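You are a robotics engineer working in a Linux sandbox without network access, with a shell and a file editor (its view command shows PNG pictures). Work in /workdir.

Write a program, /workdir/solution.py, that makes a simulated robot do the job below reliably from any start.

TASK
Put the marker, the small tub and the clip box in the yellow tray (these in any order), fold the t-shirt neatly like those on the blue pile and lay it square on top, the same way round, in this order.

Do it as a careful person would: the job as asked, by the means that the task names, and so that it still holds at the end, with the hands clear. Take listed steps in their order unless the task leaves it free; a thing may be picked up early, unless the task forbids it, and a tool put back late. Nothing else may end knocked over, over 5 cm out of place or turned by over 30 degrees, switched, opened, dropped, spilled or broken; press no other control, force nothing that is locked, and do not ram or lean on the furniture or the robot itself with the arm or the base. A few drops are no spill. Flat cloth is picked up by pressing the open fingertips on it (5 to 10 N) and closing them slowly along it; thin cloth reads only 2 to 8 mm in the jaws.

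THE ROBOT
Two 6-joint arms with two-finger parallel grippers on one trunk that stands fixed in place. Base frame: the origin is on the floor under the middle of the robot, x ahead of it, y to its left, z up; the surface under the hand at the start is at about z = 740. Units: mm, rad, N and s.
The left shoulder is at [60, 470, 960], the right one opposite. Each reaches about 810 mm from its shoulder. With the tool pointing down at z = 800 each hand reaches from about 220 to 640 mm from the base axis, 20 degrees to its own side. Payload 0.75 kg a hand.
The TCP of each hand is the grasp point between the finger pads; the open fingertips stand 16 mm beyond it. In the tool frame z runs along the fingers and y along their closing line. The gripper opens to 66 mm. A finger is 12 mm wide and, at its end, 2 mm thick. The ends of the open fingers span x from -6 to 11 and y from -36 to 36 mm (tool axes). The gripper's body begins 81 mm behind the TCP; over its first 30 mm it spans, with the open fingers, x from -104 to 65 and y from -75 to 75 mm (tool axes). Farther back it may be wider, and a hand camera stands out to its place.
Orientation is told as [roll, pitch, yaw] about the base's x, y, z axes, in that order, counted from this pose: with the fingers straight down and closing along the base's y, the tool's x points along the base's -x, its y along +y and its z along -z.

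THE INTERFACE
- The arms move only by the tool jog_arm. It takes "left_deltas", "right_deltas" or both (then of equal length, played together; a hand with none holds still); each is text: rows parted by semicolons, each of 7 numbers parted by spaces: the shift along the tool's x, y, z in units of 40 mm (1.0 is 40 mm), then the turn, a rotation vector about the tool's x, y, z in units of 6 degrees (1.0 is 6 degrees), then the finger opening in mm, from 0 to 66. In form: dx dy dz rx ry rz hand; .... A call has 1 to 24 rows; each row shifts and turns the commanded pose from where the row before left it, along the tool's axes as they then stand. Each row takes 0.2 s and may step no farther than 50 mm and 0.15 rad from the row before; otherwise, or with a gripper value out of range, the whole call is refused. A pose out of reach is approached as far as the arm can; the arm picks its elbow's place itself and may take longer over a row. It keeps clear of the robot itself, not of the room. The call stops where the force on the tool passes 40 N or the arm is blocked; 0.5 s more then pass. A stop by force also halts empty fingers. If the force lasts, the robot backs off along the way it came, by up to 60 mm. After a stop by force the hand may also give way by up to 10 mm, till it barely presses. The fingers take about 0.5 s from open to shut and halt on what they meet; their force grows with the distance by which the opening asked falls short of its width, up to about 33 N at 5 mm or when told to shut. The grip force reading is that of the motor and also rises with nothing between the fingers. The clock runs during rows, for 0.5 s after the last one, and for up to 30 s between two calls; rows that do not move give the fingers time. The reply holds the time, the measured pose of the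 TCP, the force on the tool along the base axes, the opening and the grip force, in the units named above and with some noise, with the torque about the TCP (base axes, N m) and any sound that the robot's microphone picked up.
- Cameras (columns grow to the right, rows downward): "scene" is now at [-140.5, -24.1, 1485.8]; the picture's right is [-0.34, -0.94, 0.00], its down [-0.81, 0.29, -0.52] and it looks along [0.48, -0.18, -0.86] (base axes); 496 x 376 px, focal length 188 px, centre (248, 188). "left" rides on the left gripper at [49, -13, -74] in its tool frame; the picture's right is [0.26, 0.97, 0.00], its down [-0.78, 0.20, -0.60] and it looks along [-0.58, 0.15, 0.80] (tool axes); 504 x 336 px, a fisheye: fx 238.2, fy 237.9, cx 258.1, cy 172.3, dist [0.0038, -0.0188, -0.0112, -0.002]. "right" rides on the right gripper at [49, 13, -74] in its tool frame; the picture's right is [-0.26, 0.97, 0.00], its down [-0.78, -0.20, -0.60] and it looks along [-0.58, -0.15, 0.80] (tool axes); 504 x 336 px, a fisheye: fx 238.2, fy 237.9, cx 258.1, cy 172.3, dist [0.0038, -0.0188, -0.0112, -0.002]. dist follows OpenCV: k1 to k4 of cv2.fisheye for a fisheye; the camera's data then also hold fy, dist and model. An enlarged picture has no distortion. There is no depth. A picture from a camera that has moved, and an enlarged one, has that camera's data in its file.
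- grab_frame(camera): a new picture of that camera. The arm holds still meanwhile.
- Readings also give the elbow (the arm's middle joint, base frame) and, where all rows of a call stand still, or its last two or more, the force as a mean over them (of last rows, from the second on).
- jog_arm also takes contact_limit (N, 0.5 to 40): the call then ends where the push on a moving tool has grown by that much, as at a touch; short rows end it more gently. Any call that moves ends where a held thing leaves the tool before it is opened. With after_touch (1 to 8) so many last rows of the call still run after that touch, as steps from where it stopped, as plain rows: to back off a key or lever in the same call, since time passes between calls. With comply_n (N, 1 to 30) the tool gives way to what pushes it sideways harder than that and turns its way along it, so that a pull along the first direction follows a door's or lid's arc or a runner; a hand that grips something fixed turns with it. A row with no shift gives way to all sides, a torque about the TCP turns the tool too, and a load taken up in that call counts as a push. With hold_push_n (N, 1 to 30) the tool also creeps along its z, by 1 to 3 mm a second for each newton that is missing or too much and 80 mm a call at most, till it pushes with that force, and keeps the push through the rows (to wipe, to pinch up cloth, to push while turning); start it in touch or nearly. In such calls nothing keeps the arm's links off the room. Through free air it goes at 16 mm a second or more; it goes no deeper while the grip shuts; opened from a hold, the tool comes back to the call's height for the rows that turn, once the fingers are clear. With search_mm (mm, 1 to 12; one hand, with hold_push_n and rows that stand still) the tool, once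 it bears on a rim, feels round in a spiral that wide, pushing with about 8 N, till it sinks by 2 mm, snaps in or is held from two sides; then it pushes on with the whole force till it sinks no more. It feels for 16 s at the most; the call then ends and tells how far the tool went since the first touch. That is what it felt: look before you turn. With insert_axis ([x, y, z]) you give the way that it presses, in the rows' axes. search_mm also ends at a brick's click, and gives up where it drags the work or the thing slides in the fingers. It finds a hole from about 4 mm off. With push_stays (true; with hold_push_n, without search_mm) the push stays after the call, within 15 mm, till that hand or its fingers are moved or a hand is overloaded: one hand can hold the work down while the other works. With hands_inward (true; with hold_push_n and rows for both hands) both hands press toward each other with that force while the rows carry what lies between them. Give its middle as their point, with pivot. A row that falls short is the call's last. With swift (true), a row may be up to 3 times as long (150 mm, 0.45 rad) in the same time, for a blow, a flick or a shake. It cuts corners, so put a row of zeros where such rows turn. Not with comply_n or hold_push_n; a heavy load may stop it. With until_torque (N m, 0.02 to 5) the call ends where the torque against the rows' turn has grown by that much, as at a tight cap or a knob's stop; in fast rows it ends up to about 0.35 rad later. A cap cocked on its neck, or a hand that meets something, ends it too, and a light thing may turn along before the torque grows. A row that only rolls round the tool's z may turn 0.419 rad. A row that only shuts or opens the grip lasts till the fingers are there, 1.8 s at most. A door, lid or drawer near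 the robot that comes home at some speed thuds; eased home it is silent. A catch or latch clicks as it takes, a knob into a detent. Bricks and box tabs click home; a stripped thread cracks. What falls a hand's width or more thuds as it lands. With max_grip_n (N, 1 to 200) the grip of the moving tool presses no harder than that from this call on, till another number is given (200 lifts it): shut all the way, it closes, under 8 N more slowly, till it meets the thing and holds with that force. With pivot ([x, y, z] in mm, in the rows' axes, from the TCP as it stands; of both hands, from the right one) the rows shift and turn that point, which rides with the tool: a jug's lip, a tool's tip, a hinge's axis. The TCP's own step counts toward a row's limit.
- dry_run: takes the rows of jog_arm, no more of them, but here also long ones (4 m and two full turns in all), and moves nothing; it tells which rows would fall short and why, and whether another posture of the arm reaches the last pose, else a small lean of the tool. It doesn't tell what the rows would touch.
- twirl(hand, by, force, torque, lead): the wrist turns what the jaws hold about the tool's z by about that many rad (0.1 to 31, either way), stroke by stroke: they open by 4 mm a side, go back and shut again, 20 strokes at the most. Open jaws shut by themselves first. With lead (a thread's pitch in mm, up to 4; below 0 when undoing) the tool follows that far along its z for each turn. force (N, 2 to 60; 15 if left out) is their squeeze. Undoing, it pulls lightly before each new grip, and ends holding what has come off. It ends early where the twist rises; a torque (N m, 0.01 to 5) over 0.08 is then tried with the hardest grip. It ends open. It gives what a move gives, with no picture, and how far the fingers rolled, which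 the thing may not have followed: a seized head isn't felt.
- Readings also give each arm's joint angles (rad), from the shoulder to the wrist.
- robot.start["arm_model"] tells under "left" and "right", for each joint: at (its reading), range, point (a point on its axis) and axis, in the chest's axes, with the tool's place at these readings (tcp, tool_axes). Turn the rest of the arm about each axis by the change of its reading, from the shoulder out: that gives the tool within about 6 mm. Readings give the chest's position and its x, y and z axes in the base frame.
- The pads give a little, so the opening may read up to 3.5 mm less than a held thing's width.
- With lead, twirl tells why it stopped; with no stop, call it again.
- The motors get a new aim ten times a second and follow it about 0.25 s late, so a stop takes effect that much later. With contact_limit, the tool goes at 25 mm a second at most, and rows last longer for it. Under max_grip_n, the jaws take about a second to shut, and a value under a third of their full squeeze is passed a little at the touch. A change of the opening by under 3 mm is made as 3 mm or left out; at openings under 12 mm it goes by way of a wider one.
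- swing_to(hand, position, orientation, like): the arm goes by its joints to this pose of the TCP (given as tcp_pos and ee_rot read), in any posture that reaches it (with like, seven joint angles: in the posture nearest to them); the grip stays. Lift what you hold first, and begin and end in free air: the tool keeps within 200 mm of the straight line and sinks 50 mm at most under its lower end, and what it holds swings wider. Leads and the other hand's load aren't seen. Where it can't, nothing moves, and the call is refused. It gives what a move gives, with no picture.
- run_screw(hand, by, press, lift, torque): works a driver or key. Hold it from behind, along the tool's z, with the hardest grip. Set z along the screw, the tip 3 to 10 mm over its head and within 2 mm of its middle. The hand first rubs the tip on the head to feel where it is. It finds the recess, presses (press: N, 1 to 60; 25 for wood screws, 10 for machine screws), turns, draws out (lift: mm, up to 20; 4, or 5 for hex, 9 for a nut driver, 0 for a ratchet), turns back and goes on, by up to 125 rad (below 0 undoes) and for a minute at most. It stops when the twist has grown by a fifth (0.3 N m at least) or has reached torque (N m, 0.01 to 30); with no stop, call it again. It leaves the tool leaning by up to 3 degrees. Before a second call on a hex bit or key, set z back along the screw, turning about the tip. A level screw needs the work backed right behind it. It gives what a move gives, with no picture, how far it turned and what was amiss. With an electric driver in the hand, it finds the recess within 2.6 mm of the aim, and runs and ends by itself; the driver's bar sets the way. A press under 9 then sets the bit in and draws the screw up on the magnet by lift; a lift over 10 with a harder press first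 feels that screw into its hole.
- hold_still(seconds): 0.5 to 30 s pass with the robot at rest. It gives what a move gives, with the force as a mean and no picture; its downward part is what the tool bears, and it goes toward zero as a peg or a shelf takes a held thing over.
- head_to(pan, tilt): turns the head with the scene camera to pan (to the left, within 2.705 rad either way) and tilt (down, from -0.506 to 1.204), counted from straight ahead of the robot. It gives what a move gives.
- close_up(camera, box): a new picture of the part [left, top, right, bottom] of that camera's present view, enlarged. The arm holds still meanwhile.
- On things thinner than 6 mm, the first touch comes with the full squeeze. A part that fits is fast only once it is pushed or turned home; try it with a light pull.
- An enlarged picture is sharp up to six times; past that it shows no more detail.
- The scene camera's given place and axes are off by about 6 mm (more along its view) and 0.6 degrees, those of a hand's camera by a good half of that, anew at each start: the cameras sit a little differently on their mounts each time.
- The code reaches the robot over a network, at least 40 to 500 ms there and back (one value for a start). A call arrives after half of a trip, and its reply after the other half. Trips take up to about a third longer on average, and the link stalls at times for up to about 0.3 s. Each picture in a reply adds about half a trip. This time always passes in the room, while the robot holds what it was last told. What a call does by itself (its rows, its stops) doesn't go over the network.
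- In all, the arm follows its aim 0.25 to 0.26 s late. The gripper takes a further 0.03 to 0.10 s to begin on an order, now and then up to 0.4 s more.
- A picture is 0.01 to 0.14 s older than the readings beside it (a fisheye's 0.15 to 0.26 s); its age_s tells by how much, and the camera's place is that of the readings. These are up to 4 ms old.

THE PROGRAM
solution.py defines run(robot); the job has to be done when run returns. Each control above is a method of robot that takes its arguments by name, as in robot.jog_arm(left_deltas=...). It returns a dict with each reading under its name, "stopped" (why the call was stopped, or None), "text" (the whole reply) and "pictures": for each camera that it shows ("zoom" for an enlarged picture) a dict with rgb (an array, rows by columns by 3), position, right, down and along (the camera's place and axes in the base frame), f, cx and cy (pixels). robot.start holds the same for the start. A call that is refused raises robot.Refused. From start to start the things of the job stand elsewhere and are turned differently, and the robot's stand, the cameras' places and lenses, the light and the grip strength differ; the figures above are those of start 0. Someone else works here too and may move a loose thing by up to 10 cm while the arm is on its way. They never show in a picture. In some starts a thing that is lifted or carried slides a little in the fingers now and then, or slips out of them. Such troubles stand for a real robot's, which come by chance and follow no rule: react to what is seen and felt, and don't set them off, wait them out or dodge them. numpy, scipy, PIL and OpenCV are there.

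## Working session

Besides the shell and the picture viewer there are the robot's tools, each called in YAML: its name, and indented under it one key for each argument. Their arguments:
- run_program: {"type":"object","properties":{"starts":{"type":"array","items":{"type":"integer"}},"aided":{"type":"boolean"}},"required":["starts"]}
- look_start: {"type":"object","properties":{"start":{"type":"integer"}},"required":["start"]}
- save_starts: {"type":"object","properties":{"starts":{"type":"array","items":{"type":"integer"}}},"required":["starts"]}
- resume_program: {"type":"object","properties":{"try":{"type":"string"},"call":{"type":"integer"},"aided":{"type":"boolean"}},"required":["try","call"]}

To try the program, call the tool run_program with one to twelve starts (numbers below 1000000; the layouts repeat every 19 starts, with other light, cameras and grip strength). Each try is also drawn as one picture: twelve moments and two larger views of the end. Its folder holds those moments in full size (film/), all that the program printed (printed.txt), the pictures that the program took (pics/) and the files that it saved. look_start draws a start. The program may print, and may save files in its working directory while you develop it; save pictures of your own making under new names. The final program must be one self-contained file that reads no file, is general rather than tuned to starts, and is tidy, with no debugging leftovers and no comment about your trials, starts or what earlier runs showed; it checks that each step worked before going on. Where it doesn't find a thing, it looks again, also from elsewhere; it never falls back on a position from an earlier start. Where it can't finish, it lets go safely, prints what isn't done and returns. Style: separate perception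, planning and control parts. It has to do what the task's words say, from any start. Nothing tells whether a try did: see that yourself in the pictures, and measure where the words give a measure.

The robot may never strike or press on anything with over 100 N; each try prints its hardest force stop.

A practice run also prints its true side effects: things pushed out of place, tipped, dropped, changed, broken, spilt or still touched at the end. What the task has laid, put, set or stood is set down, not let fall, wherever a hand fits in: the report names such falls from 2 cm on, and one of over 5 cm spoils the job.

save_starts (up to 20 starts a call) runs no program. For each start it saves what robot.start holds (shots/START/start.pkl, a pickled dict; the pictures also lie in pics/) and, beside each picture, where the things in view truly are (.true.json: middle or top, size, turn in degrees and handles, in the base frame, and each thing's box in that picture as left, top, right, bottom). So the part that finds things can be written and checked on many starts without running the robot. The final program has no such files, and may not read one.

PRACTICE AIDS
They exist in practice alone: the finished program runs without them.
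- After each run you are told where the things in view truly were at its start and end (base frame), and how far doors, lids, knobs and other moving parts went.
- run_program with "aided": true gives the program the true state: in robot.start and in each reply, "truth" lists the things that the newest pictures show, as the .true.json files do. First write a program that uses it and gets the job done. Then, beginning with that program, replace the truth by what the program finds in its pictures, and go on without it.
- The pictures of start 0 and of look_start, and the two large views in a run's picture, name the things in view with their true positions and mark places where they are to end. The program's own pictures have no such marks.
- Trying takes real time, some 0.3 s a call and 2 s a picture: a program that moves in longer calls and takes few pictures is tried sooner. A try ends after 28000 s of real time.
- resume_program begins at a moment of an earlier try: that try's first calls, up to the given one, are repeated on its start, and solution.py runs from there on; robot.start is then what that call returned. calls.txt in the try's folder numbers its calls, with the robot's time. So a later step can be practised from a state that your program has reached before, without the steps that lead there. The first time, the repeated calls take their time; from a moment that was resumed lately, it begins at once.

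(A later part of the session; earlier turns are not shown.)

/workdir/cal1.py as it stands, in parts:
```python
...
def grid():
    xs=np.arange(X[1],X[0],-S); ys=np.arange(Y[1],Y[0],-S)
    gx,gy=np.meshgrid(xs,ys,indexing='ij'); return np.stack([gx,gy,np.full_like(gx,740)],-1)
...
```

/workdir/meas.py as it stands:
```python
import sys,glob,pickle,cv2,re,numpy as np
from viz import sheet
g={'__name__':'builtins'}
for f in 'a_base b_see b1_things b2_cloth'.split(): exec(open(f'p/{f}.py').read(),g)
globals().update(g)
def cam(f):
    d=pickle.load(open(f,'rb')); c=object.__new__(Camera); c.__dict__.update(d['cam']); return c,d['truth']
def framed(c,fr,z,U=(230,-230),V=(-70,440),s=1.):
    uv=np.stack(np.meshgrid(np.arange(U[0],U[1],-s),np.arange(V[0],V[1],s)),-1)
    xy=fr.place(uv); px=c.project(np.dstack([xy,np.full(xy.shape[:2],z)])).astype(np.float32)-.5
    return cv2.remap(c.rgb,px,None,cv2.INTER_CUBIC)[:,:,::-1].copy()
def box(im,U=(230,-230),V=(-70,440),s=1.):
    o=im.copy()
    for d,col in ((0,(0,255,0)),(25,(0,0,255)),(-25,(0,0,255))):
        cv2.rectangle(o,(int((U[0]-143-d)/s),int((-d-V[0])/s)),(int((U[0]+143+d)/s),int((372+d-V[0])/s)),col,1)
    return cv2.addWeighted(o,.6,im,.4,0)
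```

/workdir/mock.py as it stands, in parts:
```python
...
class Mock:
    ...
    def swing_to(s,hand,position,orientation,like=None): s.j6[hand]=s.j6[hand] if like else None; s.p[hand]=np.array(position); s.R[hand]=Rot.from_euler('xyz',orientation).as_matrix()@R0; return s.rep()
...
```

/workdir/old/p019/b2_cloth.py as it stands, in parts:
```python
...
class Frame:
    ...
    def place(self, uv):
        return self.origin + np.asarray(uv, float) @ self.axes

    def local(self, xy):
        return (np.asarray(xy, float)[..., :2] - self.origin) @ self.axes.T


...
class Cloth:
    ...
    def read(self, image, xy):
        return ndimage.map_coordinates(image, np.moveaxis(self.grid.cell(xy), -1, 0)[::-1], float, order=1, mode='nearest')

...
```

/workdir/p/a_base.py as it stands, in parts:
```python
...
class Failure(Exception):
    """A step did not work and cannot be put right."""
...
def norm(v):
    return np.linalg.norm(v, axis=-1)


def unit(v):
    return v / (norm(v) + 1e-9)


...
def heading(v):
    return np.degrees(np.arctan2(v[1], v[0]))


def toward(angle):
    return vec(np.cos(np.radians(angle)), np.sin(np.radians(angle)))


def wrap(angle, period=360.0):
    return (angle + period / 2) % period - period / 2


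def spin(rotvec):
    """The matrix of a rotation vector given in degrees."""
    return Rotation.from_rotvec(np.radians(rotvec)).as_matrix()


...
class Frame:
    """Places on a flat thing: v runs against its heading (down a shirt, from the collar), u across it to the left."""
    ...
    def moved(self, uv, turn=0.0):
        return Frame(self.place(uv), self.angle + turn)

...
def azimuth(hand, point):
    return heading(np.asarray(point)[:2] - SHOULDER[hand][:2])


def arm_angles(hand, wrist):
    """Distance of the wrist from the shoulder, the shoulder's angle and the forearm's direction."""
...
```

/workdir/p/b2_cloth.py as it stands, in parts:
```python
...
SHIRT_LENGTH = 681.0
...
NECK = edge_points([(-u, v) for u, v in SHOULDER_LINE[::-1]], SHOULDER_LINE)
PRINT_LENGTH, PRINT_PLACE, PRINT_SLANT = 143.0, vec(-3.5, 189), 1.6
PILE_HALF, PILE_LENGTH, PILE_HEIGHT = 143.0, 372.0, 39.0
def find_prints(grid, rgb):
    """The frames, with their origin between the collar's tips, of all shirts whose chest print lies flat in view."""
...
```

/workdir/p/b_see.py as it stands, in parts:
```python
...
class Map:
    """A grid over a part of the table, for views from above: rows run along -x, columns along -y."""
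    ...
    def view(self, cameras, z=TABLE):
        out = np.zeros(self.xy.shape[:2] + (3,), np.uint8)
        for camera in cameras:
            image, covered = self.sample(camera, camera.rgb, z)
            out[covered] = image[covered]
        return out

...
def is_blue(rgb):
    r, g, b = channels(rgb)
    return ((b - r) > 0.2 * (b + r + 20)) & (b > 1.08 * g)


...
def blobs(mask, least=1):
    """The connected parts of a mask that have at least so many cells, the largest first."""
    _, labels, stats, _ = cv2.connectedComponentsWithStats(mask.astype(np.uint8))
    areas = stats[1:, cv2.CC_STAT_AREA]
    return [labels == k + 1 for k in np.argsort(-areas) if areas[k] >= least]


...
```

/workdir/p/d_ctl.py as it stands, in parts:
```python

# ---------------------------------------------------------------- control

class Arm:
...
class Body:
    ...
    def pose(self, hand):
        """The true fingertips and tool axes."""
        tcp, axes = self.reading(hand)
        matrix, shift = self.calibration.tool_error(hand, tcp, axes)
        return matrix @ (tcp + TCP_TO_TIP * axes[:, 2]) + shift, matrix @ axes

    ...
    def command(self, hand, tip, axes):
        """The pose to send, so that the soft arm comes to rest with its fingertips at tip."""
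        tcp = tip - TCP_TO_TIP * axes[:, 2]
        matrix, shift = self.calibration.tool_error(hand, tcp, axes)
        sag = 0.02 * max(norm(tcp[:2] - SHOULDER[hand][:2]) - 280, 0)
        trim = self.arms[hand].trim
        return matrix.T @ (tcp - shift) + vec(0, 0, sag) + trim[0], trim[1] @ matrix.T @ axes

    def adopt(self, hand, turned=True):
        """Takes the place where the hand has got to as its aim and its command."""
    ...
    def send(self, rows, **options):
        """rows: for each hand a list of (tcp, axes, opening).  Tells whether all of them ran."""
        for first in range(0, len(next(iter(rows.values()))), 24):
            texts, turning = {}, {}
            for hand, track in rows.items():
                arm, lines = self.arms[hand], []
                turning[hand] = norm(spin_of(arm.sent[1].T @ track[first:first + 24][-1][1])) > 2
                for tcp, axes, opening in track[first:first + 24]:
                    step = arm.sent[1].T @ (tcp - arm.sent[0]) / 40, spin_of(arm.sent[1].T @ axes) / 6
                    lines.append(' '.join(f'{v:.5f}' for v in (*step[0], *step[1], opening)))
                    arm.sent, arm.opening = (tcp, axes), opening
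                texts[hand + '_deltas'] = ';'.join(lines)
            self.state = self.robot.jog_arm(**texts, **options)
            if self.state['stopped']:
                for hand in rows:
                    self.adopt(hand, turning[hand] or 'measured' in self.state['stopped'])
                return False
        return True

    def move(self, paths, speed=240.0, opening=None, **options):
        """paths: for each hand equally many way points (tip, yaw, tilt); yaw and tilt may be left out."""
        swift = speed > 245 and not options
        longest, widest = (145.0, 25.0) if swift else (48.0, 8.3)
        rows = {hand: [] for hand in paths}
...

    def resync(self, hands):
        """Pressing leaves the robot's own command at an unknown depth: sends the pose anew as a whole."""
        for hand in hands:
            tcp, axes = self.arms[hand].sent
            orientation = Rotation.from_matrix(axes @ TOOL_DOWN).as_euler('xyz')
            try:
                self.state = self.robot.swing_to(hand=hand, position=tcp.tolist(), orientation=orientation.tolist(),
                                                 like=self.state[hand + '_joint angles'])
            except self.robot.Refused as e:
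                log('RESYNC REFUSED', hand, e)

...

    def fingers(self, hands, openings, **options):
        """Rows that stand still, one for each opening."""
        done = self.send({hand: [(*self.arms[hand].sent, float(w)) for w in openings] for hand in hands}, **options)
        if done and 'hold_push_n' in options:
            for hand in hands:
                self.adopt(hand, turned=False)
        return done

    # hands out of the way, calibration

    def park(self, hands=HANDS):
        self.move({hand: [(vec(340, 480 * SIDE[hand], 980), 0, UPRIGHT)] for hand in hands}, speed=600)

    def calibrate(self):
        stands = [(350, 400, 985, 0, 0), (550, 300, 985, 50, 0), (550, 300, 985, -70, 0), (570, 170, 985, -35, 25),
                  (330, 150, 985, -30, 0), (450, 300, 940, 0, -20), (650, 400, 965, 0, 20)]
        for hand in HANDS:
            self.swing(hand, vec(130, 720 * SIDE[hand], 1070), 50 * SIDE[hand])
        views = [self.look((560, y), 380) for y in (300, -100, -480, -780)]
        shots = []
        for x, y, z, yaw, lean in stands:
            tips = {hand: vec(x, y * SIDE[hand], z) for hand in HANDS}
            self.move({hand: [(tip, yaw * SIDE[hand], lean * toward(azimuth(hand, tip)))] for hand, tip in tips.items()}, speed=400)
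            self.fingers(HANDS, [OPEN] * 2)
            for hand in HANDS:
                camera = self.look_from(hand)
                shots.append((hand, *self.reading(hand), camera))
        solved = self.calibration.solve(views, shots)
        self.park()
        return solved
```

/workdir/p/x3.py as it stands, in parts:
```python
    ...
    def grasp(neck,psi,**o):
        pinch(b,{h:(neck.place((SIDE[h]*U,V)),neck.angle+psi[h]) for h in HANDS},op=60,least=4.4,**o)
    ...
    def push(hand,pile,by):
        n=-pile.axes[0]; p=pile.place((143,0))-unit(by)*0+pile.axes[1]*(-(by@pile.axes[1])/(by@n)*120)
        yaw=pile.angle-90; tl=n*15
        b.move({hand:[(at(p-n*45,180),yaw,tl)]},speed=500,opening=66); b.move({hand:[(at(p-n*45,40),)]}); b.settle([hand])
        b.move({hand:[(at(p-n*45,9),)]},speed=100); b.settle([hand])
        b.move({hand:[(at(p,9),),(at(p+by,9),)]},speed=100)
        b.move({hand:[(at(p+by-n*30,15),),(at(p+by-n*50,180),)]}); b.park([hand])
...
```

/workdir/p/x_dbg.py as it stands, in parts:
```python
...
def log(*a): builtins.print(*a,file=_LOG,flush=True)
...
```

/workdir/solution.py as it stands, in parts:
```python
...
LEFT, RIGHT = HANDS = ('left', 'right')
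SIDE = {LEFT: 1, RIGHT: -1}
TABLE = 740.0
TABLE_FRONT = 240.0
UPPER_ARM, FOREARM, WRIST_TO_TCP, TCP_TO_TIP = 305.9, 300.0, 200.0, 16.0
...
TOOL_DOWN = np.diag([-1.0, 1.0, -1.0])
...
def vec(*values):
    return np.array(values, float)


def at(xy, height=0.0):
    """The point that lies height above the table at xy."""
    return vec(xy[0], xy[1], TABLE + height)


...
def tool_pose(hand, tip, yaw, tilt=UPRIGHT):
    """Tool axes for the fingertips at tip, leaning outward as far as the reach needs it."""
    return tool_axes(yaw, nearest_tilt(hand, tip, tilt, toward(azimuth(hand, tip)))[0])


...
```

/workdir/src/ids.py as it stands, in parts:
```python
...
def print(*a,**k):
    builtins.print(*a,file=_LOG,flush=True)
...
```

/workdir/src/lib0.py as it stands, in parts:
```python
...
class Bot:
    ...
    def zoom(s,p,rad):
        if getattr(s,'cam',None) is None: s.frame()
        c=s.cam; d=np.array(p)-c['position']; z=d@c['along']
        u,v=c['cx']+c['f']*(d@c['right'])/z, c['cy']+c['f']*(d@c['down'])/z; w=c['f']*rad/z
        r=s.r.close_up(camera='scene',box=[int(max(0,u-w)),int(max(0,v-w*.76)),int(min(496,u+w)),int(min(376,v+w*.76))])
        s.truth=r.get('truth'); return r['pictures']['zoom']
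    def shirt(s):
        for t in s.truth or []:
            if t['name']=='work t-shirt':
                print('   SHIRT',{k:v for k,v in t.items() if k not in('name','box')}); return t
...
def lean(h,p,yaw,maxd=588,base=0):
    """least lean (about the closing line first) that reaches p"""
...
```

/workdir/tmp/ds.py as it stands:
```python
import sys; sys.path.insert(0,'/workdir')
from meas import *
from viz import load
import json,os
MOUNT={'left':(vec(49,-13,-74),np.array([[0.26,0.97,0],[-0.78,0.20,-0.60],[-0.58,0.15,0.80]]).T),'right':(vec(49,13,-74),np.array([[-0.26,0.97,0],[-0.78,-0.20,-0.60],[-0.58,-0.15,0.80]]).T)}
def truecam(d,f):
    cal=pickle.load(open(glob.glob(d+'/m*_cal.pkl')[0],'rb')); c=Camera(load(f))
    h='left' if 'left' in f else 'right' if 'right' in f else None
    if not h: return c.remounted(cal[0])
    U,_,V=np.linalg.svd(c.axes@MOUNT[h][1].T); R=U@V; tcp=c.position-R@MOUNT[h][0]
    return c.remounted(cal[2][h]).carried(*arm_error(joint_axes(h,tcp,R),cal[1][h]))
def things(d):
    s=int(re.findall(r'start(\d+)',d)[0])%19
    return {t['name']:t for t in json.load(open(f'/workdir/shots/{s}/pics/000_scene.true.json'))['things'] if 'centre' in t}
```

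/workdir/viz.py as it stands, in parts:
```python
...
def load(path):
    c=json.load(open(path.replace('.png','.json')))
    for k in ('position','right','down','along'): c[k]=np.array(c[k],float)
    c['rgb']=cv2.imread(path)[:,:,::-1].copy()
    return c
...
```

View /workdir/tmp/a.png

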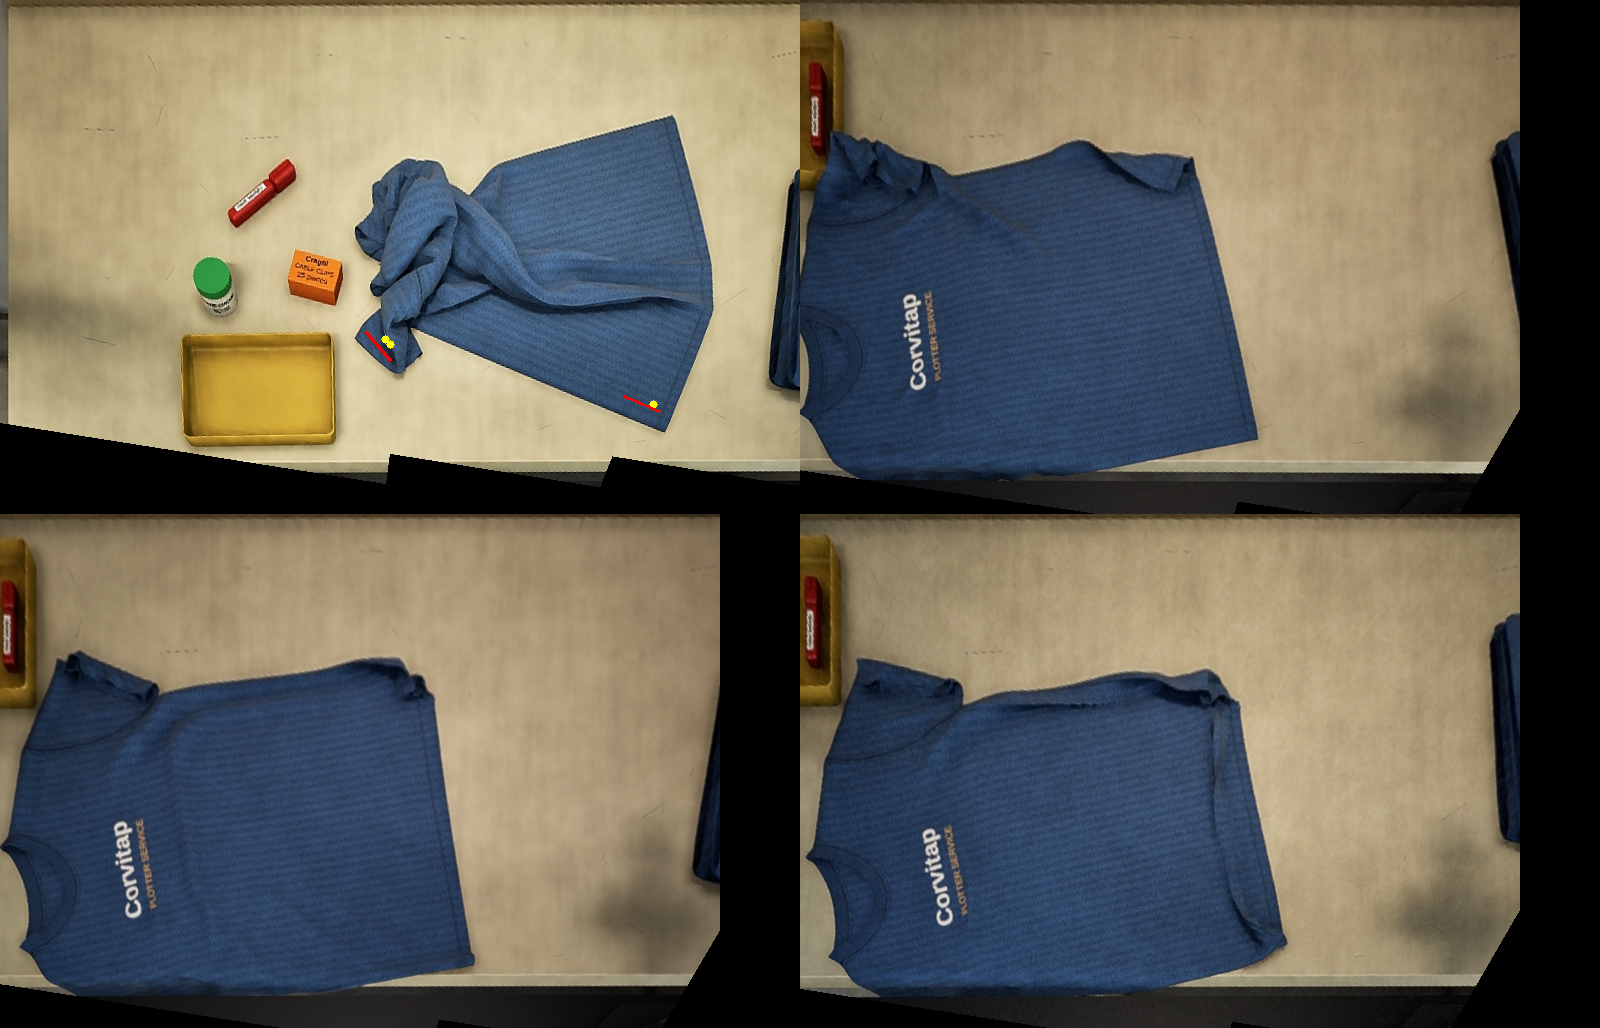

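```bash
cd /workdir && cat >> p/b2_cloth.py <<'E'


class Cloth:
    """The outline of the blue cloth that covers a given place, or else of the largest, in a view from above."""

    def __init__(self, grid, rgb, ignore=False):
        self.grid, self.rgb = grid, rgb
        parts = blobs(is_blue(rgb) & ~np.asarray(ignore), 10000 / grid.step ** 2)
        if not parts:
            raise Failure('the t-shirt is not to be seen')
        self.mask = ndimage.binary_fill_holes(parts[0])
        self.depth = grid.step * (ndimage.distance_transform_edt(self.mask) - ndimage.distance_transform_edt(~self.mask)
                                  - self.mask + 0.5)

    def inside(self, xy):
        """How far inside the outline the points lie."""
        return self.grid.read(self.depth, np.atleast_2d(xy))

    def fit(self, edge, rough):
        """The frame near the rough one in which the edge lies on the outline, and the share of the edge that does."""
        def frame(values):
            return rough.moved(PRINT_PLACE + values[:2], values[2]).moved(-PRINT_PLACE)

        fit = least_squares(lambda values: np.r_[self.inside(frame(values).place(edge[0])), values * vec(0.7, 0.1, 1.5)],
                            np.zeros(3), loss='cauchy', f_scale=4)
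        return frame(fit.x), np.mean(abs(fit.fun[:-3]) < 6)

    def end(self, frame, starts, way):
        """For each start (u, v), how far the cloth goes on from there in the direction way of the frame."""
        steps = np.arange(0.0, 600.0)
        return np.array([steps[np.argmax(self.inside(frame.place(start + np.outer(steps, way))) < 0)] for start in starts])

    def outermost_hold(self, direction, opening):
        """The place farthest out in the direction where both open fingertips stand on the cloth, and the hand's yaw."""
        places = self.grid.xy[(self.depth > 20) & (self.grid.xy[..., 0] > TABLE_FRONT + 35)]
        best = (-np.inf,)
        for yaw in direction + np.arange(-90.0, 90.0, 5.0):
            spread = opening / 2 * toward(yaw + 90)
            margin = np.minimum(self.inside(places + spread), self.inside(places - spread))
            merit = places @ toward(direction) - 3 * np.maximum(9 - margin, 0) + 0.2 * np.minimum(margin, 20)
            best = max(best, (merit.max(), *places[np.argmax(merit)], yaw))
        return vec(*best[1:3]), best[3]
E
python3 - <<'E'
s=open('p/b2_cloth.py').read()
s=s.replace("The outline of the blue cloth that covers a given place, or else of the largest, in a view from above.","The outline of the largest piece of blue cloth in a view from above.")
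open('p/b2_cloth.py','w').write(s)
E
cat > tmp/t3.py <<'E'
import sys,time; sys.path.insert(0,'/workdir/tmp')
from ds import *
np.set_printoptions(precision=1,suppress=True,linewidth=200)
G=Map((170,940),(-640,560),1.5)
for k,d in enumerate(sorted(glob.glob('runs/019_*'))):
    cams=[truecam(d,d+f'/pics/00{k}_zoom.png') for k in (6,8,7)]
    c=Cloth(G,G.view(cams,744)); t=time.time()
    print(d[9:],c.outermost_hold(140,56),c.outermost_hold(185,56),round(time.time()-t,2))
for s in (6,7,9,10,11,12,13,16):
    d=f'runs/019_start{s}'
    n=int(re.search(r'## B1 call (\d+)',open(d+'/log.txt').read())[1])
    zs=sorted(glob.glob(d+'/pics/*zoom.png')); i=[j for j in range(len(zs)-1) if int(zs[j+1][-12:-9])-int(zs[j][-12:-9])==1 and int(zs[j][-12:-9])>95][0]
    cams=[truecam(d,f) for f in zs[i:i+2]]; img=G.view(cams,744); F=find_prints(G,img); c=Cloth(G,img,G.xy[...,1]<-560)
    if not F: print(s,'none'); continue
    fr,q=c.fit(NECK,F[0]); us=np.array([-150,-75,0,75,150]); 
    print(s,'spread',F[0].origin,round(F[0].angle,1),'fit',fr.local(F[0].place((0,189))),round(fr.angle-F[0].angle,1),round(q,2),c.end(fr,[(u,300) for u in us],(0,1))+300,c.end(fr,[(0,v) for v in (345,500,620)],(-1,0)))
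    cc,T=cam(glob.glob(d+'/*zoom_cross.pkl')[0]); img=G.view([cc],748); F=find_prints(G,img); c=Cloth(G,img,G.xy[...,1]<-560)
    if not F: print(s,'none'); continue
    fr,q=c.fit(NECK,F[0])
    print(s,'   cross',F[0].origin,round(F[0].angle,1),'fit',fr.local(F[0].place((0,189))),round(fr.angle-F[0].angle,1),round(q,2),c.end(fr,[(u,300) for u in us],(0,1))+300,c.end(fr,[(0,345)],(-1,0)),c.end(fr,[(0,345)],(1,0)))
E
python3 tmp/t3.py
```

```text
start0 (array([416.5, -22. ]), np.float64(155.0)) (array([ 325., -412.]), np.float64(135.0)) 0.28
start10 (array([419.5, -17.5]), np.float64(145.0)) (array([ 325., -409.]), np.float64(175.0)) 0.32
start11 (array([421. , -20.5]), np.float64(150.0)) (array([ 329.5, -410.5]), np.float64(180.0)) 0.26
start12 (array([418. , -20.5]), np.float64(150.0)) (array([ 325., -412.]), np.float64(135.0)) 0.29
start13 (array([422.5, -19. ]), np.float64(145.0)) (array([ 329.5, -410.5]), np.float64(140.0)) 0.32
start16 (array([421., -13.]), np.float64(130.0)) (array([ 325., -409.]), np.float64(180.0)) 0.28
start2 (array([418., -16.]), np.float64(145.0)) (array([ 323.5, -407.5]), np.float64(140.0)) 0.33
start3 (array([424., -13.]), np.float64(125.0)) (array([ 326.5, -404.5]), np.float64(175.0)) 0.3
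start4 (array([422.5, -17.5]), np.float64(130.0)) (array([ 326.5, -410.5]), np.float64(135.0)) 0.24
start6 (array([424. , -14.5]), np.float64(125.0)) (array([ 325., -409.]), np.float64(180.0)) 0.23
start7 (array([422.5, -13. ]), np.float64(125.0)) (array([ 326.5, -407.5]), np.float64(175.0)) 0.27
start9 (array([421. , -17.5]), np.float64(145.0)) (array([ 329.5, -410.5]), np.float64(180.0)) 0.26
6 spread [406.5 456.4] 97.0 fit [-10.1 185. ] 1.1 1.0 [371. 651. 659. 665. 671.] [168. 251. 221.]
6    cross [225.9 235.5] 179.8 fit [ -4.3 192.9] 1.2 1.0 [396. 391. 389. 388. 388.] [249.] [214.]
7 spread [374.6 435.6] 100.2 fit [ -3.  177.7] 2.3 0.8 [680. 672. 666. 662. 657.] [246. 230. 224.]
7    cross [230.2 246.1] 176.2 fit [ -6.9 188.9] -1.0 1.0 [370. 381. 390. 396. 416.] [266.] [210.]
9 spread [377.8 429.5] 100.4 fit [ -6.2 182.6] 1.5 0.97 [672. 669. 669. 669. 668.] [256. 249. 189.]
9    cross [236.5 241.6] 178.7 fit [ -4.3 190.7] 0.8 1.0 [371. 371. 376. 379. 390.] [239.] [208.]
10 spread [380.5 437.9] 99.5 fit [ -3.5 185.2] 1.7 0.97 [678. 675. 673. 670. 661.] [252. 239. 214.]
10    cross [237.  242.3] 177.6 fit [ -5.1 193. ] 0.1 1.0 [380. 380. 385. 392. 398.] [247.] [226.]
11 spread [377.  431.8] 99.5 fit [ -6.8 181.2] 1.7 0.95 [668. 666. 666. 667. 666.] [250. 238. 213.]
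11    cross [231.  250.6] 177.6 fit [ -7.8 192.5] 0.6 1.0 [383. 385. 389. 397. 408.] [243.] [215.]
12 spread [355.5 419. ] 102.4 fit [ -0.  183.6] 1.2 0.9 [678. 675. 672. 671. 670.] [241. 230. 185.]
12    cross [227.2 234.7] -178.5 fit [ -6.7 193.6] -1.5 1.0 [387. 389. 393. 396. 401.] [248.] [223.]
13 spread [376.5 421.5] 101.1 fit [ -4.9 185.7] 1.8 0.95 [672. 673. 672. 672. 672.] [252. 244. 196.]
13    cross [236.1 252.3] 177.4 fit [ -7.8 197.6] -0.9 0.98 [382. 385. 392. 392. 403.] [252.] [222.]
16 spread [423.1 455.5] 95.0 fit [ -6.9 179.6] 1.6 0.98 [645. 659. 664. 666. 668.] [229. 218. 225.]
16    cross [222.2 249.4] 177.2 fit [-12.  185.1] -2.0 0.8 [375. 379. 387. 402. 418.] [256.] [186.]
```

```bash
cd /workdir && cat > p/c_plan.py <<'E'


# ---------------------------------------------------------------- planning: tool poses

WRIST_REACH = 592.0
UPRIGHT = np.zeros(2)
LEANS = np.arange(-60.0, 130.0, 0.25)


def tool_axes(yaw, tilt):
    """tilt is the direction in which the fingers point away from straight down, as long as the angle."""
    return spin(vec(tilt[1], -tilt[0], 0)) @ spin(vec(0, 0, yaw)) @ TOOL_DOWN


def strain(hand, tip, tilts):
    """For each tilt, by how much the pose is beyond the arm, and how near it is to being so."""
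    angles = np.radians(norm(tilts)) + 1e-9
    fingers = np.c_[np.radians(tilts) * (np.sin(angles) / angles)[:, None], -np.cos(angles)]
    distance, shoulder, forearm = arm_angles(hand, tip - (WRIST_TO_TCP + TCP_TO_TIP) * fingers)
    outward = toward(azimuth(hand, tip))
    bend = np.subtract(*(np.arctan2(v[:, :2] @ outward, -v[:, 2]) for v in (forearm, fingers)))
    steepest = 45 + 0.5 * max(tip[2] - TABLE - 20, 0)
    beyond = (np.maximum(distance - WRIST_REACH, 0) + 200 * np.maximum(shoulder - 1.17, 0)
              + 100 * np.maximum(bend - 2.0, 0) + 10 * np.maximum(norm(tilts) - steepest, 0))
    return beyond, 20 * np.maximum(0.6 - bend, 0) + 20 * np.maximum(shoulder - 1.07, 0)


def nearest_tilt(hand, tip, wanted, way):
    """The tilt that the arm allows, changed from the wanted one along way, and by how much even that is beyond it."""
    tilts = wanted + np.outer(LEANS, way)
    beyond, tight = strain(hand, tip, tilts)
    best = np.argmin(beyond + tight + 0.1 * abs(LEANS))
    return tilts[best], beyond[best]


def tool_pose(hand, tip, yaw, tilt=UPRIGHT):
    """Tool axes for the fingertips at tip, leaning outward only where the reach needs it."""
    if norm(tilt) > 0 and strain(hand, tip, tilt[None])[1][0] < 1:
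        return tool_axes(yaw, nearest_tilt(hand, tip, tilt, toward(azimuth(hand, tip)))[0])
    return tool_axes(yaw, nearest_tilt(hand, tip, tilt, toward(azimuth(hand, tip)))[0])


def level_tilt(hand, tip, yaw):
    """The tilt about the closing line, which keeps both fingertips level, and by how much it is beyond the arm."""
    way = toward(yaw) * (1 if toward(yaw) @ toward(azimuth(hand, tip)) > 0 else -1)
    return nearest_tilt(hand, tip, UPRIGHT, way)


def level_yaw(hand, xy, yaw):
    """The yaw nearest to the wanted one at which the hand reaches the table there with level fingertips."""
    tip = at(xy + 8 * toward(azimuth(hand, xy)))
    for turn in sorted(range(-60, 61, 5), key=abs):
        if level_tilt(hand, tip, yaw + turn)[1] < 0.5:
            return yaw + turn
    raise Failure('a place on the cloth is out of reach')
E
python3 - <<'E'
s=open('p/c_plan.py').read()
s=s.replace('''    """Tool axes for the fingertips at tip, leaning outward only where the reach needs it."""
    if norm(tilt) > 0 and strain(hand, tip, tilt[None])[1][0] < 1:
        return tool_axes(yaw, nearest_tilt(hand, tip, tilt, toward(azimuth(hand, tip)))[0])
''','''    """Tool axes for the fingertips at tip, leaning outward as far as the reach needs it."""
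''')
open('p/c_plan.py','w').write(s)
E
cat > tmp/t3.py <<'E'
import sys,time; sys.path.insert(0,'/workdir')
from meas import *
import meas
exec(open('p/c_plan.py').read(),meas.g); globals().update(meas.g)
np.set_printoptions(precision=1,suppress=True,linewidth=200)
for h,p,y in ((LEFT,(623,105),10),(LEFT,(623,85),10),(LEFT,(640,85),12),(LEFT,(595,100),-180),(LEFT,(580,105),-180),(RIGHT,(340,105),12),(RIGHT,(340,125),12),(LEFT,(420,-8),-50),(RIGHT,(262,23),12),(RIGHT,(600,-650),20)):
    y2=level_yaw(h,vec(*p),y); t,b=level_tilt(h,at(p),y2); t2=nearest_tilt(h,at(p),t,toward(azimuth(h,p)))[0]
    A=tool_axes(y2,t2); print(h,p,y,y2,t,b,t2,'finger dz',round(56*A[2,1],1),np.round(arm_angles(h,at(p)-216*A[:,2])[:2],2).tolist())
E
python3 tmp/t3.py
```

```text
left (623, 105) 10 5 [37.6  3.3] 0.0 [37.6  3.3] finger dz -0.0 [574.61, 1.14]
left (623, 85) 10 0 [38.2  0. ] 0.0 [38.2  0. ] finger dz 0.0 [578.83, 1.16]
left (640, 85) 12 -8 [38.4 -5.4] 0.0 [38.4 -5.4] finger dz 0.0 [579.45, 1.17]
left (595, 100) -180 -180 [30.  0.] 0.0 [30.  0.] finger dz -0.0 [565.96, 1.07]
left (580, 105) -180 -180 [22.2  0. ] 0.0 [22.2  0. ] finger dz -0.0 [570.66, 1.07]
right (340, 105) 12 12 [29.6  6.3] 0.0 [31.9 11. ] finger dz 3.8 [562.61, 1.07]
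right (340, 125) 12 22 [32.5 13.1] 0.0 [33.4 15.1] finger dz 1.4 [567.49, 1.1]
left (420, -8) -50 -50 [ 3.9 -4.6] 0.0 [ 3.9 -4.6] finger dz 0.0 [575.88, 1.07]
right (262, 23) 12 12 [0. 0.] 0.0 [0. 0.] finger dz 0.0 [532.79, 0.89]
right (600, -650) 20 20 [0. 0.] 0.0 [0. 0.] finger dz 0.0 [569.22, 1.03]
```

```bash
cd /workdir && python3 - <<'E'
s=open('p/c_plan.py').read()
s=s.replace('''    """For each tilt, by how much the pose is beyond the arm, and how near it is to being so."""''','''    """For each tilt, by how much the pose is beyond the arm, how straight the wrist is and how stretched the arm."""''')
s=s.replace("return beyond, 20 * np.maximum(0.6 - bend, 0) + 20 * np.maximum(shoulder - 1.07, 0)","return beyond, 20 * np.maximum(0.6 - bend, 0), 20 * np.maximum(shoulder - 1.07, 0)")
s=s.replace('''    beyond, tight = strain(hand, tip, tilts)
    best = np.argmin(beyond + tight + 0.1 * abs(LEANS))''','''    beyond, straight, stretched = strain(hand, tip, tilts)
    best = np.argmin(beyond + straight + stretched * max(1 - norm(wanted) / 15, 0) + 0.1 * abs(LEANS))''')
open('p/c_plan.py','w').write(s)
E
cat > p/c1_things.py <<'E'


# ---------------------------------------------------------------- planning: the tray and the small things

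@dataclass(frozen=True)
class Item:
    """How a small thing is taken: its width, the fingertips' height, the jaws' opening, the turns from its length
    and the shifts along it that a grasp may have, and its place (u, v) in the tray."""
    kind: Kind
    width: float
    height: float
    opening: float
    turns: tuple
    shifts: tuple
    slot: tuple
    rolls: bool = False


ITEMS = (Item(TUB, 49, 16, 66, tuple(range(-90, 90, 10)), (0,), (55, 25)),
         Item(BOX, 44, 6, 64, (0, -8, 8), (0, -12, 12), (-45, 22)),
         Item(MARKER, 17, 4, 42, (0, -10, 10, -20, 20, -30, 30), (0, -15, 15, -30, 30, -45, 45), (0, -40), rolls=True))
TRAY_FLOOR = 4.0
TRAY_HANDLE = (108, 0)
TRAY_ASIDE = Frame((768, 457), 90)


@dataclass(frozen=True)
class Grasp:
    """shift is the grasp's distance from the thing's middle along the yaw; lean is (ahead, to the left)."""
    xy: np.ndarray
    yaw: float
    shift: float
    lean: np.ndarray

    def above(self, height):
        return at(self.xy, height), self.yaw, self.lean[0] * toward(self.yaw) + self.lean[1] * toward(self.yaw + 90)


def plan_grasp(item, frame, others):
    """The grasp of the left hand that is within reach, leans least and keeps clear of the others (kind, frame)."""
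    leans = np.stack(np.meshgrid(np.arange(-45.0, 46), np.arange(-40.0, 41)), -1).reshape(-1, 2)
    outward, best = azimuth(LEFT, frame.origin), (np.inf, None)
    for turn in item.turns:
        yaw = outward + wrap(frame.angle - 90 + turn - outward, 180)
        axes = np.array([toward(yaw), toward(yaw + 90)])
        for shift in item.shifts:
            xy = frame.place((shift, 0))
            fingers = xy + np.outer([-1, 1], axes[1]) * (item.opening / 2 + 4)
            crowding = sum(np.maximum(12 - kind.distance(other, fingers), 0).sum() for kind, other in others)
            beyond, straight, stretched = strain(LEFT, at(xy, item.height), leans @ axes)
            costs = (3 * beyond + straight + stretched + abs(leans) @ (0.05, 0.15 if item.rolls else 0.4) + 2 * crowding
                     + 0.1 * abs(shift) + (0.01 * abs(yaw - outward) if item.kind is TUB else 0.2 * abs(turn)))
            k = np.argmin(costs)
            if costs[k] < best[0] and beyond[k] < 25:
                best = costs[k], Grasp(xy, yaw, np.copysign(shift, (xy - frame.origin) @ axes[0]), leans[k])
    if best[1] is None:
        raise Failure(f'the {item.kind.name} is out of reach')
    return best[1]


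def plan_set_down(item, grasp, tray):
    """The hand's pose that sets the thing level in its place in the tray."""
    slot = tray.place(item.slot)
    if item.kind is TUB:
        yaw = grasp.yaw + azimuth(LEFT, slot) - azimuth(LEFT, grasp.xy)
    else:
        yaw = grasp.yaw + wrap(tray.angle - 90 - grasp.yaw, 180)
    return Grasp(slot + grasp.shift * toward(yaw), yaw, grasp.shift, grasp.lean * (1, not item.rolls))


def lies_in(tray, kind, frame):
    ends = frame.place(np.outer([-1, 1], ((kind.size[0] - kind.size[1]) / 2, 0)))
    return TRAY.distance(tray, ends).max() < 4 - kind.size[1] / 2
E
cat > p/c2_shirt.py <<'E'


# ---------------------------------------------------------------- planning: the shirt and the pile
#
# The shirt is shaken out by a sleeve and a corner of its hem.  Lifted by a line across its middle and drawn over
# the table's edge, it comes to lie with its lower half underneath.  Lifted once more, by a line along one side,
# it is laid on the pile to and fro, which puts both sides and sleeves underneath.  Both hands are needed for
# that, so the pile is drawn between them and pushed back afterwards.

HOLD_DIRECTIONS = {LEFT: 140.0, RIGHT: 185.0}
CROSS_HOLDS = {LEFT: vec(-180, 366), RIGHT: vec(190, 350)}
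SIDE_LINE = 123.0
HEM_MARGIN, FOLD_MARGIN = 25.0, 32.0
PILE_BETWEEN = Frame((428, -147), -9)


def carrying(holds, stations):
    """Way points for hands that hold cloth at holds, each (place, yaw) in a frame that passes through
    the stations (origin, angle, height)."""
    return {hand: [(at(Frame(origin, angle).place(place), height), angle + yaw, UPRIGHT) for origin, angle, height in stations]
            for hand, (place, yaw) in holds.items()}


def plan_shaking(holds):
    """Lifts the shirt clear of the table, lowers it behind the table's front edge and draws it over that."""
    span = {hand: (vec(SIDE[hand] * 267, 0), 0) for hand in HANDS}
    lift = carrying(span, [((480, -80), 0, 680)])
    lift[LEFT].insert(0, (at(holds[LEFT][0] + (10, 45), 210), holds[LEFT][1]))
    lift[RIGHT].insert(0, (at(holds[RIGHT][0] + (15, 0), 210), 0))
    lower = carrying(span, [((x, 80), 0, height) for x, height in ((300, 560), (205, 540), (215, 260), (300, 100))])
    draw = {LEFT: [(at((675, 338), 100), 0), (at((685, 338), 35), 0)],
            RIGHT: [(at((655, -177), 70), 0), (at((677, -177), 20), 0)]}
    return lift, lower, draw


def plan_cross_fold(shirt, holds):
    """Turns the hanging shirt to face the robot, lowers it behind the table's front edge and draws it over that."""
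    middle = np.mean([xy for xy, _ in holds.values()], 0)
    line = Frame(middle, heading(holds[RIGHT][0] - holds[LEFT][0]) % 360 - 90)
    grips = {hand: (line.local(xy), yaw - line.angle) for hand, (xy, yaw) in holds.items()}
    y = 225
    turn = [(middle + (15, 0), line.angle, 200), ((440, 100), 125, 440), ((330, y), 175, 450), ((240, y), 180, 440)]
    draw = [((x, y), 180, height) for x, height in ((215, 400), (215, 270), (300, 140), (530, 80), (585, 28))]
    return carrying(grips, turn), carrying(grips, draw)


def plan_side_holds(shirt, fold):
    """Where the side of the cross-folded shirt is taken: near the fold, and just within the hidden hem."""
    hem = 2 * fold - SHIRT_LENGTH + 8
    places = {RIGHT: vec(SIDE_LINE, np.clip(hem + HEM_MARGIN, 80, 150)), LEFT: vec(SIDE_LINE, fold - FOLD_MARGIN)}
    yaws = {RIGHT: shirt.angle - 168, LEFT: shirt.angle - 360}
    return {hand: (shirt.place(places[hand]), level_yaw(hand, shirt.place(places[hand]), yaws[hand])) for hand in HANDS}


def plan_laying(shirt, fold, holds, pile):
    """Turns the hanging shirt the pile's way round, and lays it on the pile to the right and back to the left."""
    middle = np.mean([shirt.local(xy) for xy, _ in holds.values()], 0)
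    grips = {hand: ((shirt.local(xy) - middle) * 1.02, yaw - shirt.angle) for hand, (xy, yaw) in holds.items()}
    v = middle[1] - fold / 2 - 3

    def over_pile(*path):
        return [(pile.place((u, v)), pile.angle + 360, PILE_HEIGHT + height) for u, height in path]

    turn = [(shirt.place(middle) + (0, 40), 200, 300), ((460, 110), 240, 520), ((450, 60), 290, 590), *over_pile((100, 532))]
    lay = over_pile((88, 502), (60, 470), (-143, 266), (-143, 175), (-97, 132), (10, 85), (83, 52), (113, 32))
    return carrying(grips, turn), carrying(grips, lay)


def plan_push(pile, home, longest):
    """One stroke of two fingertips against the pile's left side: their way points, and where the pile should end.
    They hold only within some degrees of square, so the pile is steered by where along its side they push."""
    grip_angle, gyration = 14.0, 160.0
    way = home.origin - pile.origin
    bearing = heading(way) + 90
    if norm(way) > 270:
        length, turn = min(norm(way) - 170, longest), bearing - pile.angle
    else:
        length, turn = norm(way), np.clip(home.angle - pile.angle, *(2 * (bearing - pile.angle + vec(-1, 1) * grip_angle)))
    turn = np.clip(turn, -0.2 * length, 0.2 * length)
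    drift = np.radians(np.clip(bearing - pile.angle - turn / 2, -grip_angle, grip_angle))
    contact = vec(PILE_HALF, np.clip(PILE_HALF * np.tan(drift) + gyration ** 2 * np.radians(turn) / length, -130, 130))
    poses, count = [pile], 6
    for _ in range(count):
        step = Frame(poses[-1].origin, poses[-1].angle + turn / count / 2).place(-length / count * vec(np.cos(drift), np.sin(drift)))
        poses.append(Frame(step, poses[-1].angle + turn / count))
    return [pose.moved(contact) for pose in poses], poses[-1]
E
python3 - <<'E'
s=open('p/d_ctl.py').read()
s=s.replace("# ---------------------------------------------------------------- control\n","\n# ---------------------------------------------------------------- control: the body\n")
s=s.replace('''        """rows: for each hand a list of (tcp, axes, opening).  Tells whether all of them ran."""
''','''        """rows: for each hand a list of (tcp, axes, opening).  Tells whether all of them ran."""
        short = set()
''')
s=s.replace('''                return False
        return True

    def move''','''                return False
            short |= {hand for hand in rows if f'{hand} hand out of reach' in self.state['text']}
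        if 'hold_push_n' not in options:
            self.resync(short)
        return True

    def move''')
a=s.index('    def resync'); b=s.index('    def fingers')
s=s[:a]+'''    def resync(self, hands, posture=None):
        """Sends the pose anew as a whole, since pressing or falling short leaves the robot's own command unknown."""
        for hand in hands:
            tcp, axes = self.arms[hand].sent
            orientation = Rotation.from_matrix(axes @ TOOL_DOWN).as_euler('xyz')
            try:
                self.state = self.robot.swing_to(hand=hand, position=tcp.tolist(), orientation=orientation.tolist(),
                                                 like=posture or self.state[hand + '_joint angles'])
            except self.robot.Refused:
                self.adopt(hand)

    def swing(self, hand, tip, yaw):
        """Goes by the joints, into the posture with the elbow up and the forearm unrolled."""
        arm = self.arms[hand]
        arm.tip, arm.yaw, arm.tilt, arm.trim = tip, yaw, UPRIGHT, (np.zeros(3), np.eye(3))
        arm.axes = tool_pose(hand, tip, yaw)
        arm.sent = self.command(hand, tip, arm.axes)
        swing = np.radians(azimuth(hand, tip))
        self.resync([hand], [-SIDE[hand] * swing, 0.0, 0.0, 1.4, 0.0, 1.6, -SIDE[hand] * (swing - np.radians(yaw))])

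'''+s[b:]
a=s.index('    # hands out of the way'); b=s.index('    def calibrate')
s=s[:a]+'''    def down(self, hands):
        """Straight down, in the tools' axes."""
        return unit(sum(self.arms[hand].axes.T @ vec(0, 0, -1) for hand in hands)).tolist()

    # hands out of the way, calibration

    def park(self, aside=()):
        """Takes the hands out of the camera's way; those named go beside the trunk."""
        rests = {hand: (vec(130, 720 * SIDE[hand], 1070), 50 * SIDE[hand]) if hand in aside
                 else (vec(340, 480 * SIDE[hand], 980), 0) for hand in HANDS}
        away = {hand: [(*rest, UPRIGHT)] for hand, rest in rests.items() if norm(self.tip(hand) - rest[0]) > 40}
        if away:
            self.move(away, speed=600)
        for hand in away:
            if norm(self.tip(hand) - rests[hand][0]) > 60:
                self.swing(hand, *rests[hand])

'''+s[b:]
open('p/d_ctl.py','w').write(s)
E
python3 - <<'E'
import pickle,numpy as np
for s in (0,1,2,18):
    d=pickle.load(open(f'/workdir/shots/{s}/start.pkl','rb'))
    for h,y in (('left',470),('right',-470)):
        p=d[h+'_tcp_pos']; print(s,h,d[h+'_joint angles'],round(np.arctan2(p[1]-y,p[0]-60),3),d[h+'_ee_rot'])
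print(d['text'][:600])
E
grep -h "out of reach" runs/019_start0/log.txt | head -1 | cut -c150-500
```

```text
0 left [0.698, 0.093, 0.0, 1.415, 0.0, 1.644, 0.698] -0.699 [0.007, 0.009, 0.0]
0 right [0.901, 0.265, 0.0, 1.255, 0.0, 1.634, 0.899] 0.901 [-0.01, 0.008, 0.0]
1 left [-0.826, 0.063, 0.0, 1.752, -0.003, 1.361, -0.826] 0.828 [-0.024, 0.026, 0.0]
1 right [0.902, 0.278, 0.0, 1.407, 0.0, 1.47, 0.901] 0.902 [-0.009, 0.005, 0.0]
2 left [0.41, 0.246, 0.0, 1.452, -0.002, 1.459, 0.408] -0.41 [0.007, 0.012, -0.002]
2 right [1.072, 0.401, 0.0, 1.065, 0.0, 1.689, 1.07] 1.072 [-0.01, 0.006, 0.002]
18 left [-0.848, 0.044, 0.0, 1.491, 0.0, 1.646, -0.848] 0.85 [-0.028, 0.025, 0.002]
18 right [0.909, 0.316, 0.0, 1.393, 0.002, 1.445, 0.906] 0.909 [-0.009, 0.009, 0.002]
t: 0.0
left_tcp_pos: [300.9, 744.0, 1068.7]
left_ee_rot: [-0.028, 0.025, 0.002]
left_force: [-0.7, 0.5, -0.4]
left_ft_torque: [-0.02, 0.02, -0.01]
left_gripper_width: 65.9
left_finger_force: 0.1
left_joint angles: [-0.848, 0.044, 0.0, 1.491, 0.0, 1.646, -0.848]
left_elbow: [108.0, 524.0, 1257.1]
right_tcp_pos: [333.3, -119.1, 985.3]
right_ee_rot: [-0.009, 0.009, 0.002]
right_force: [-0.5, -0.4, -0.5]
right_ft_torque: [0.01, 0.02, 0.0]
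right_gripper_width: 65.9
right_finger_force: 0.1
right_joint angles: [0.909, 0.316, 0.0, 1.393, 0.002, 1.445, 0.906]
right_elbow: [152.0, -352.0, 1227.0]
chest 
[ -1. -12.   6.] w56.2  ('right hand out of reach, approached as far as the arm can', "row 1 (row 1: the arm would meet the robot's body; short by 4.0 mm and 0.017 rad)")
```

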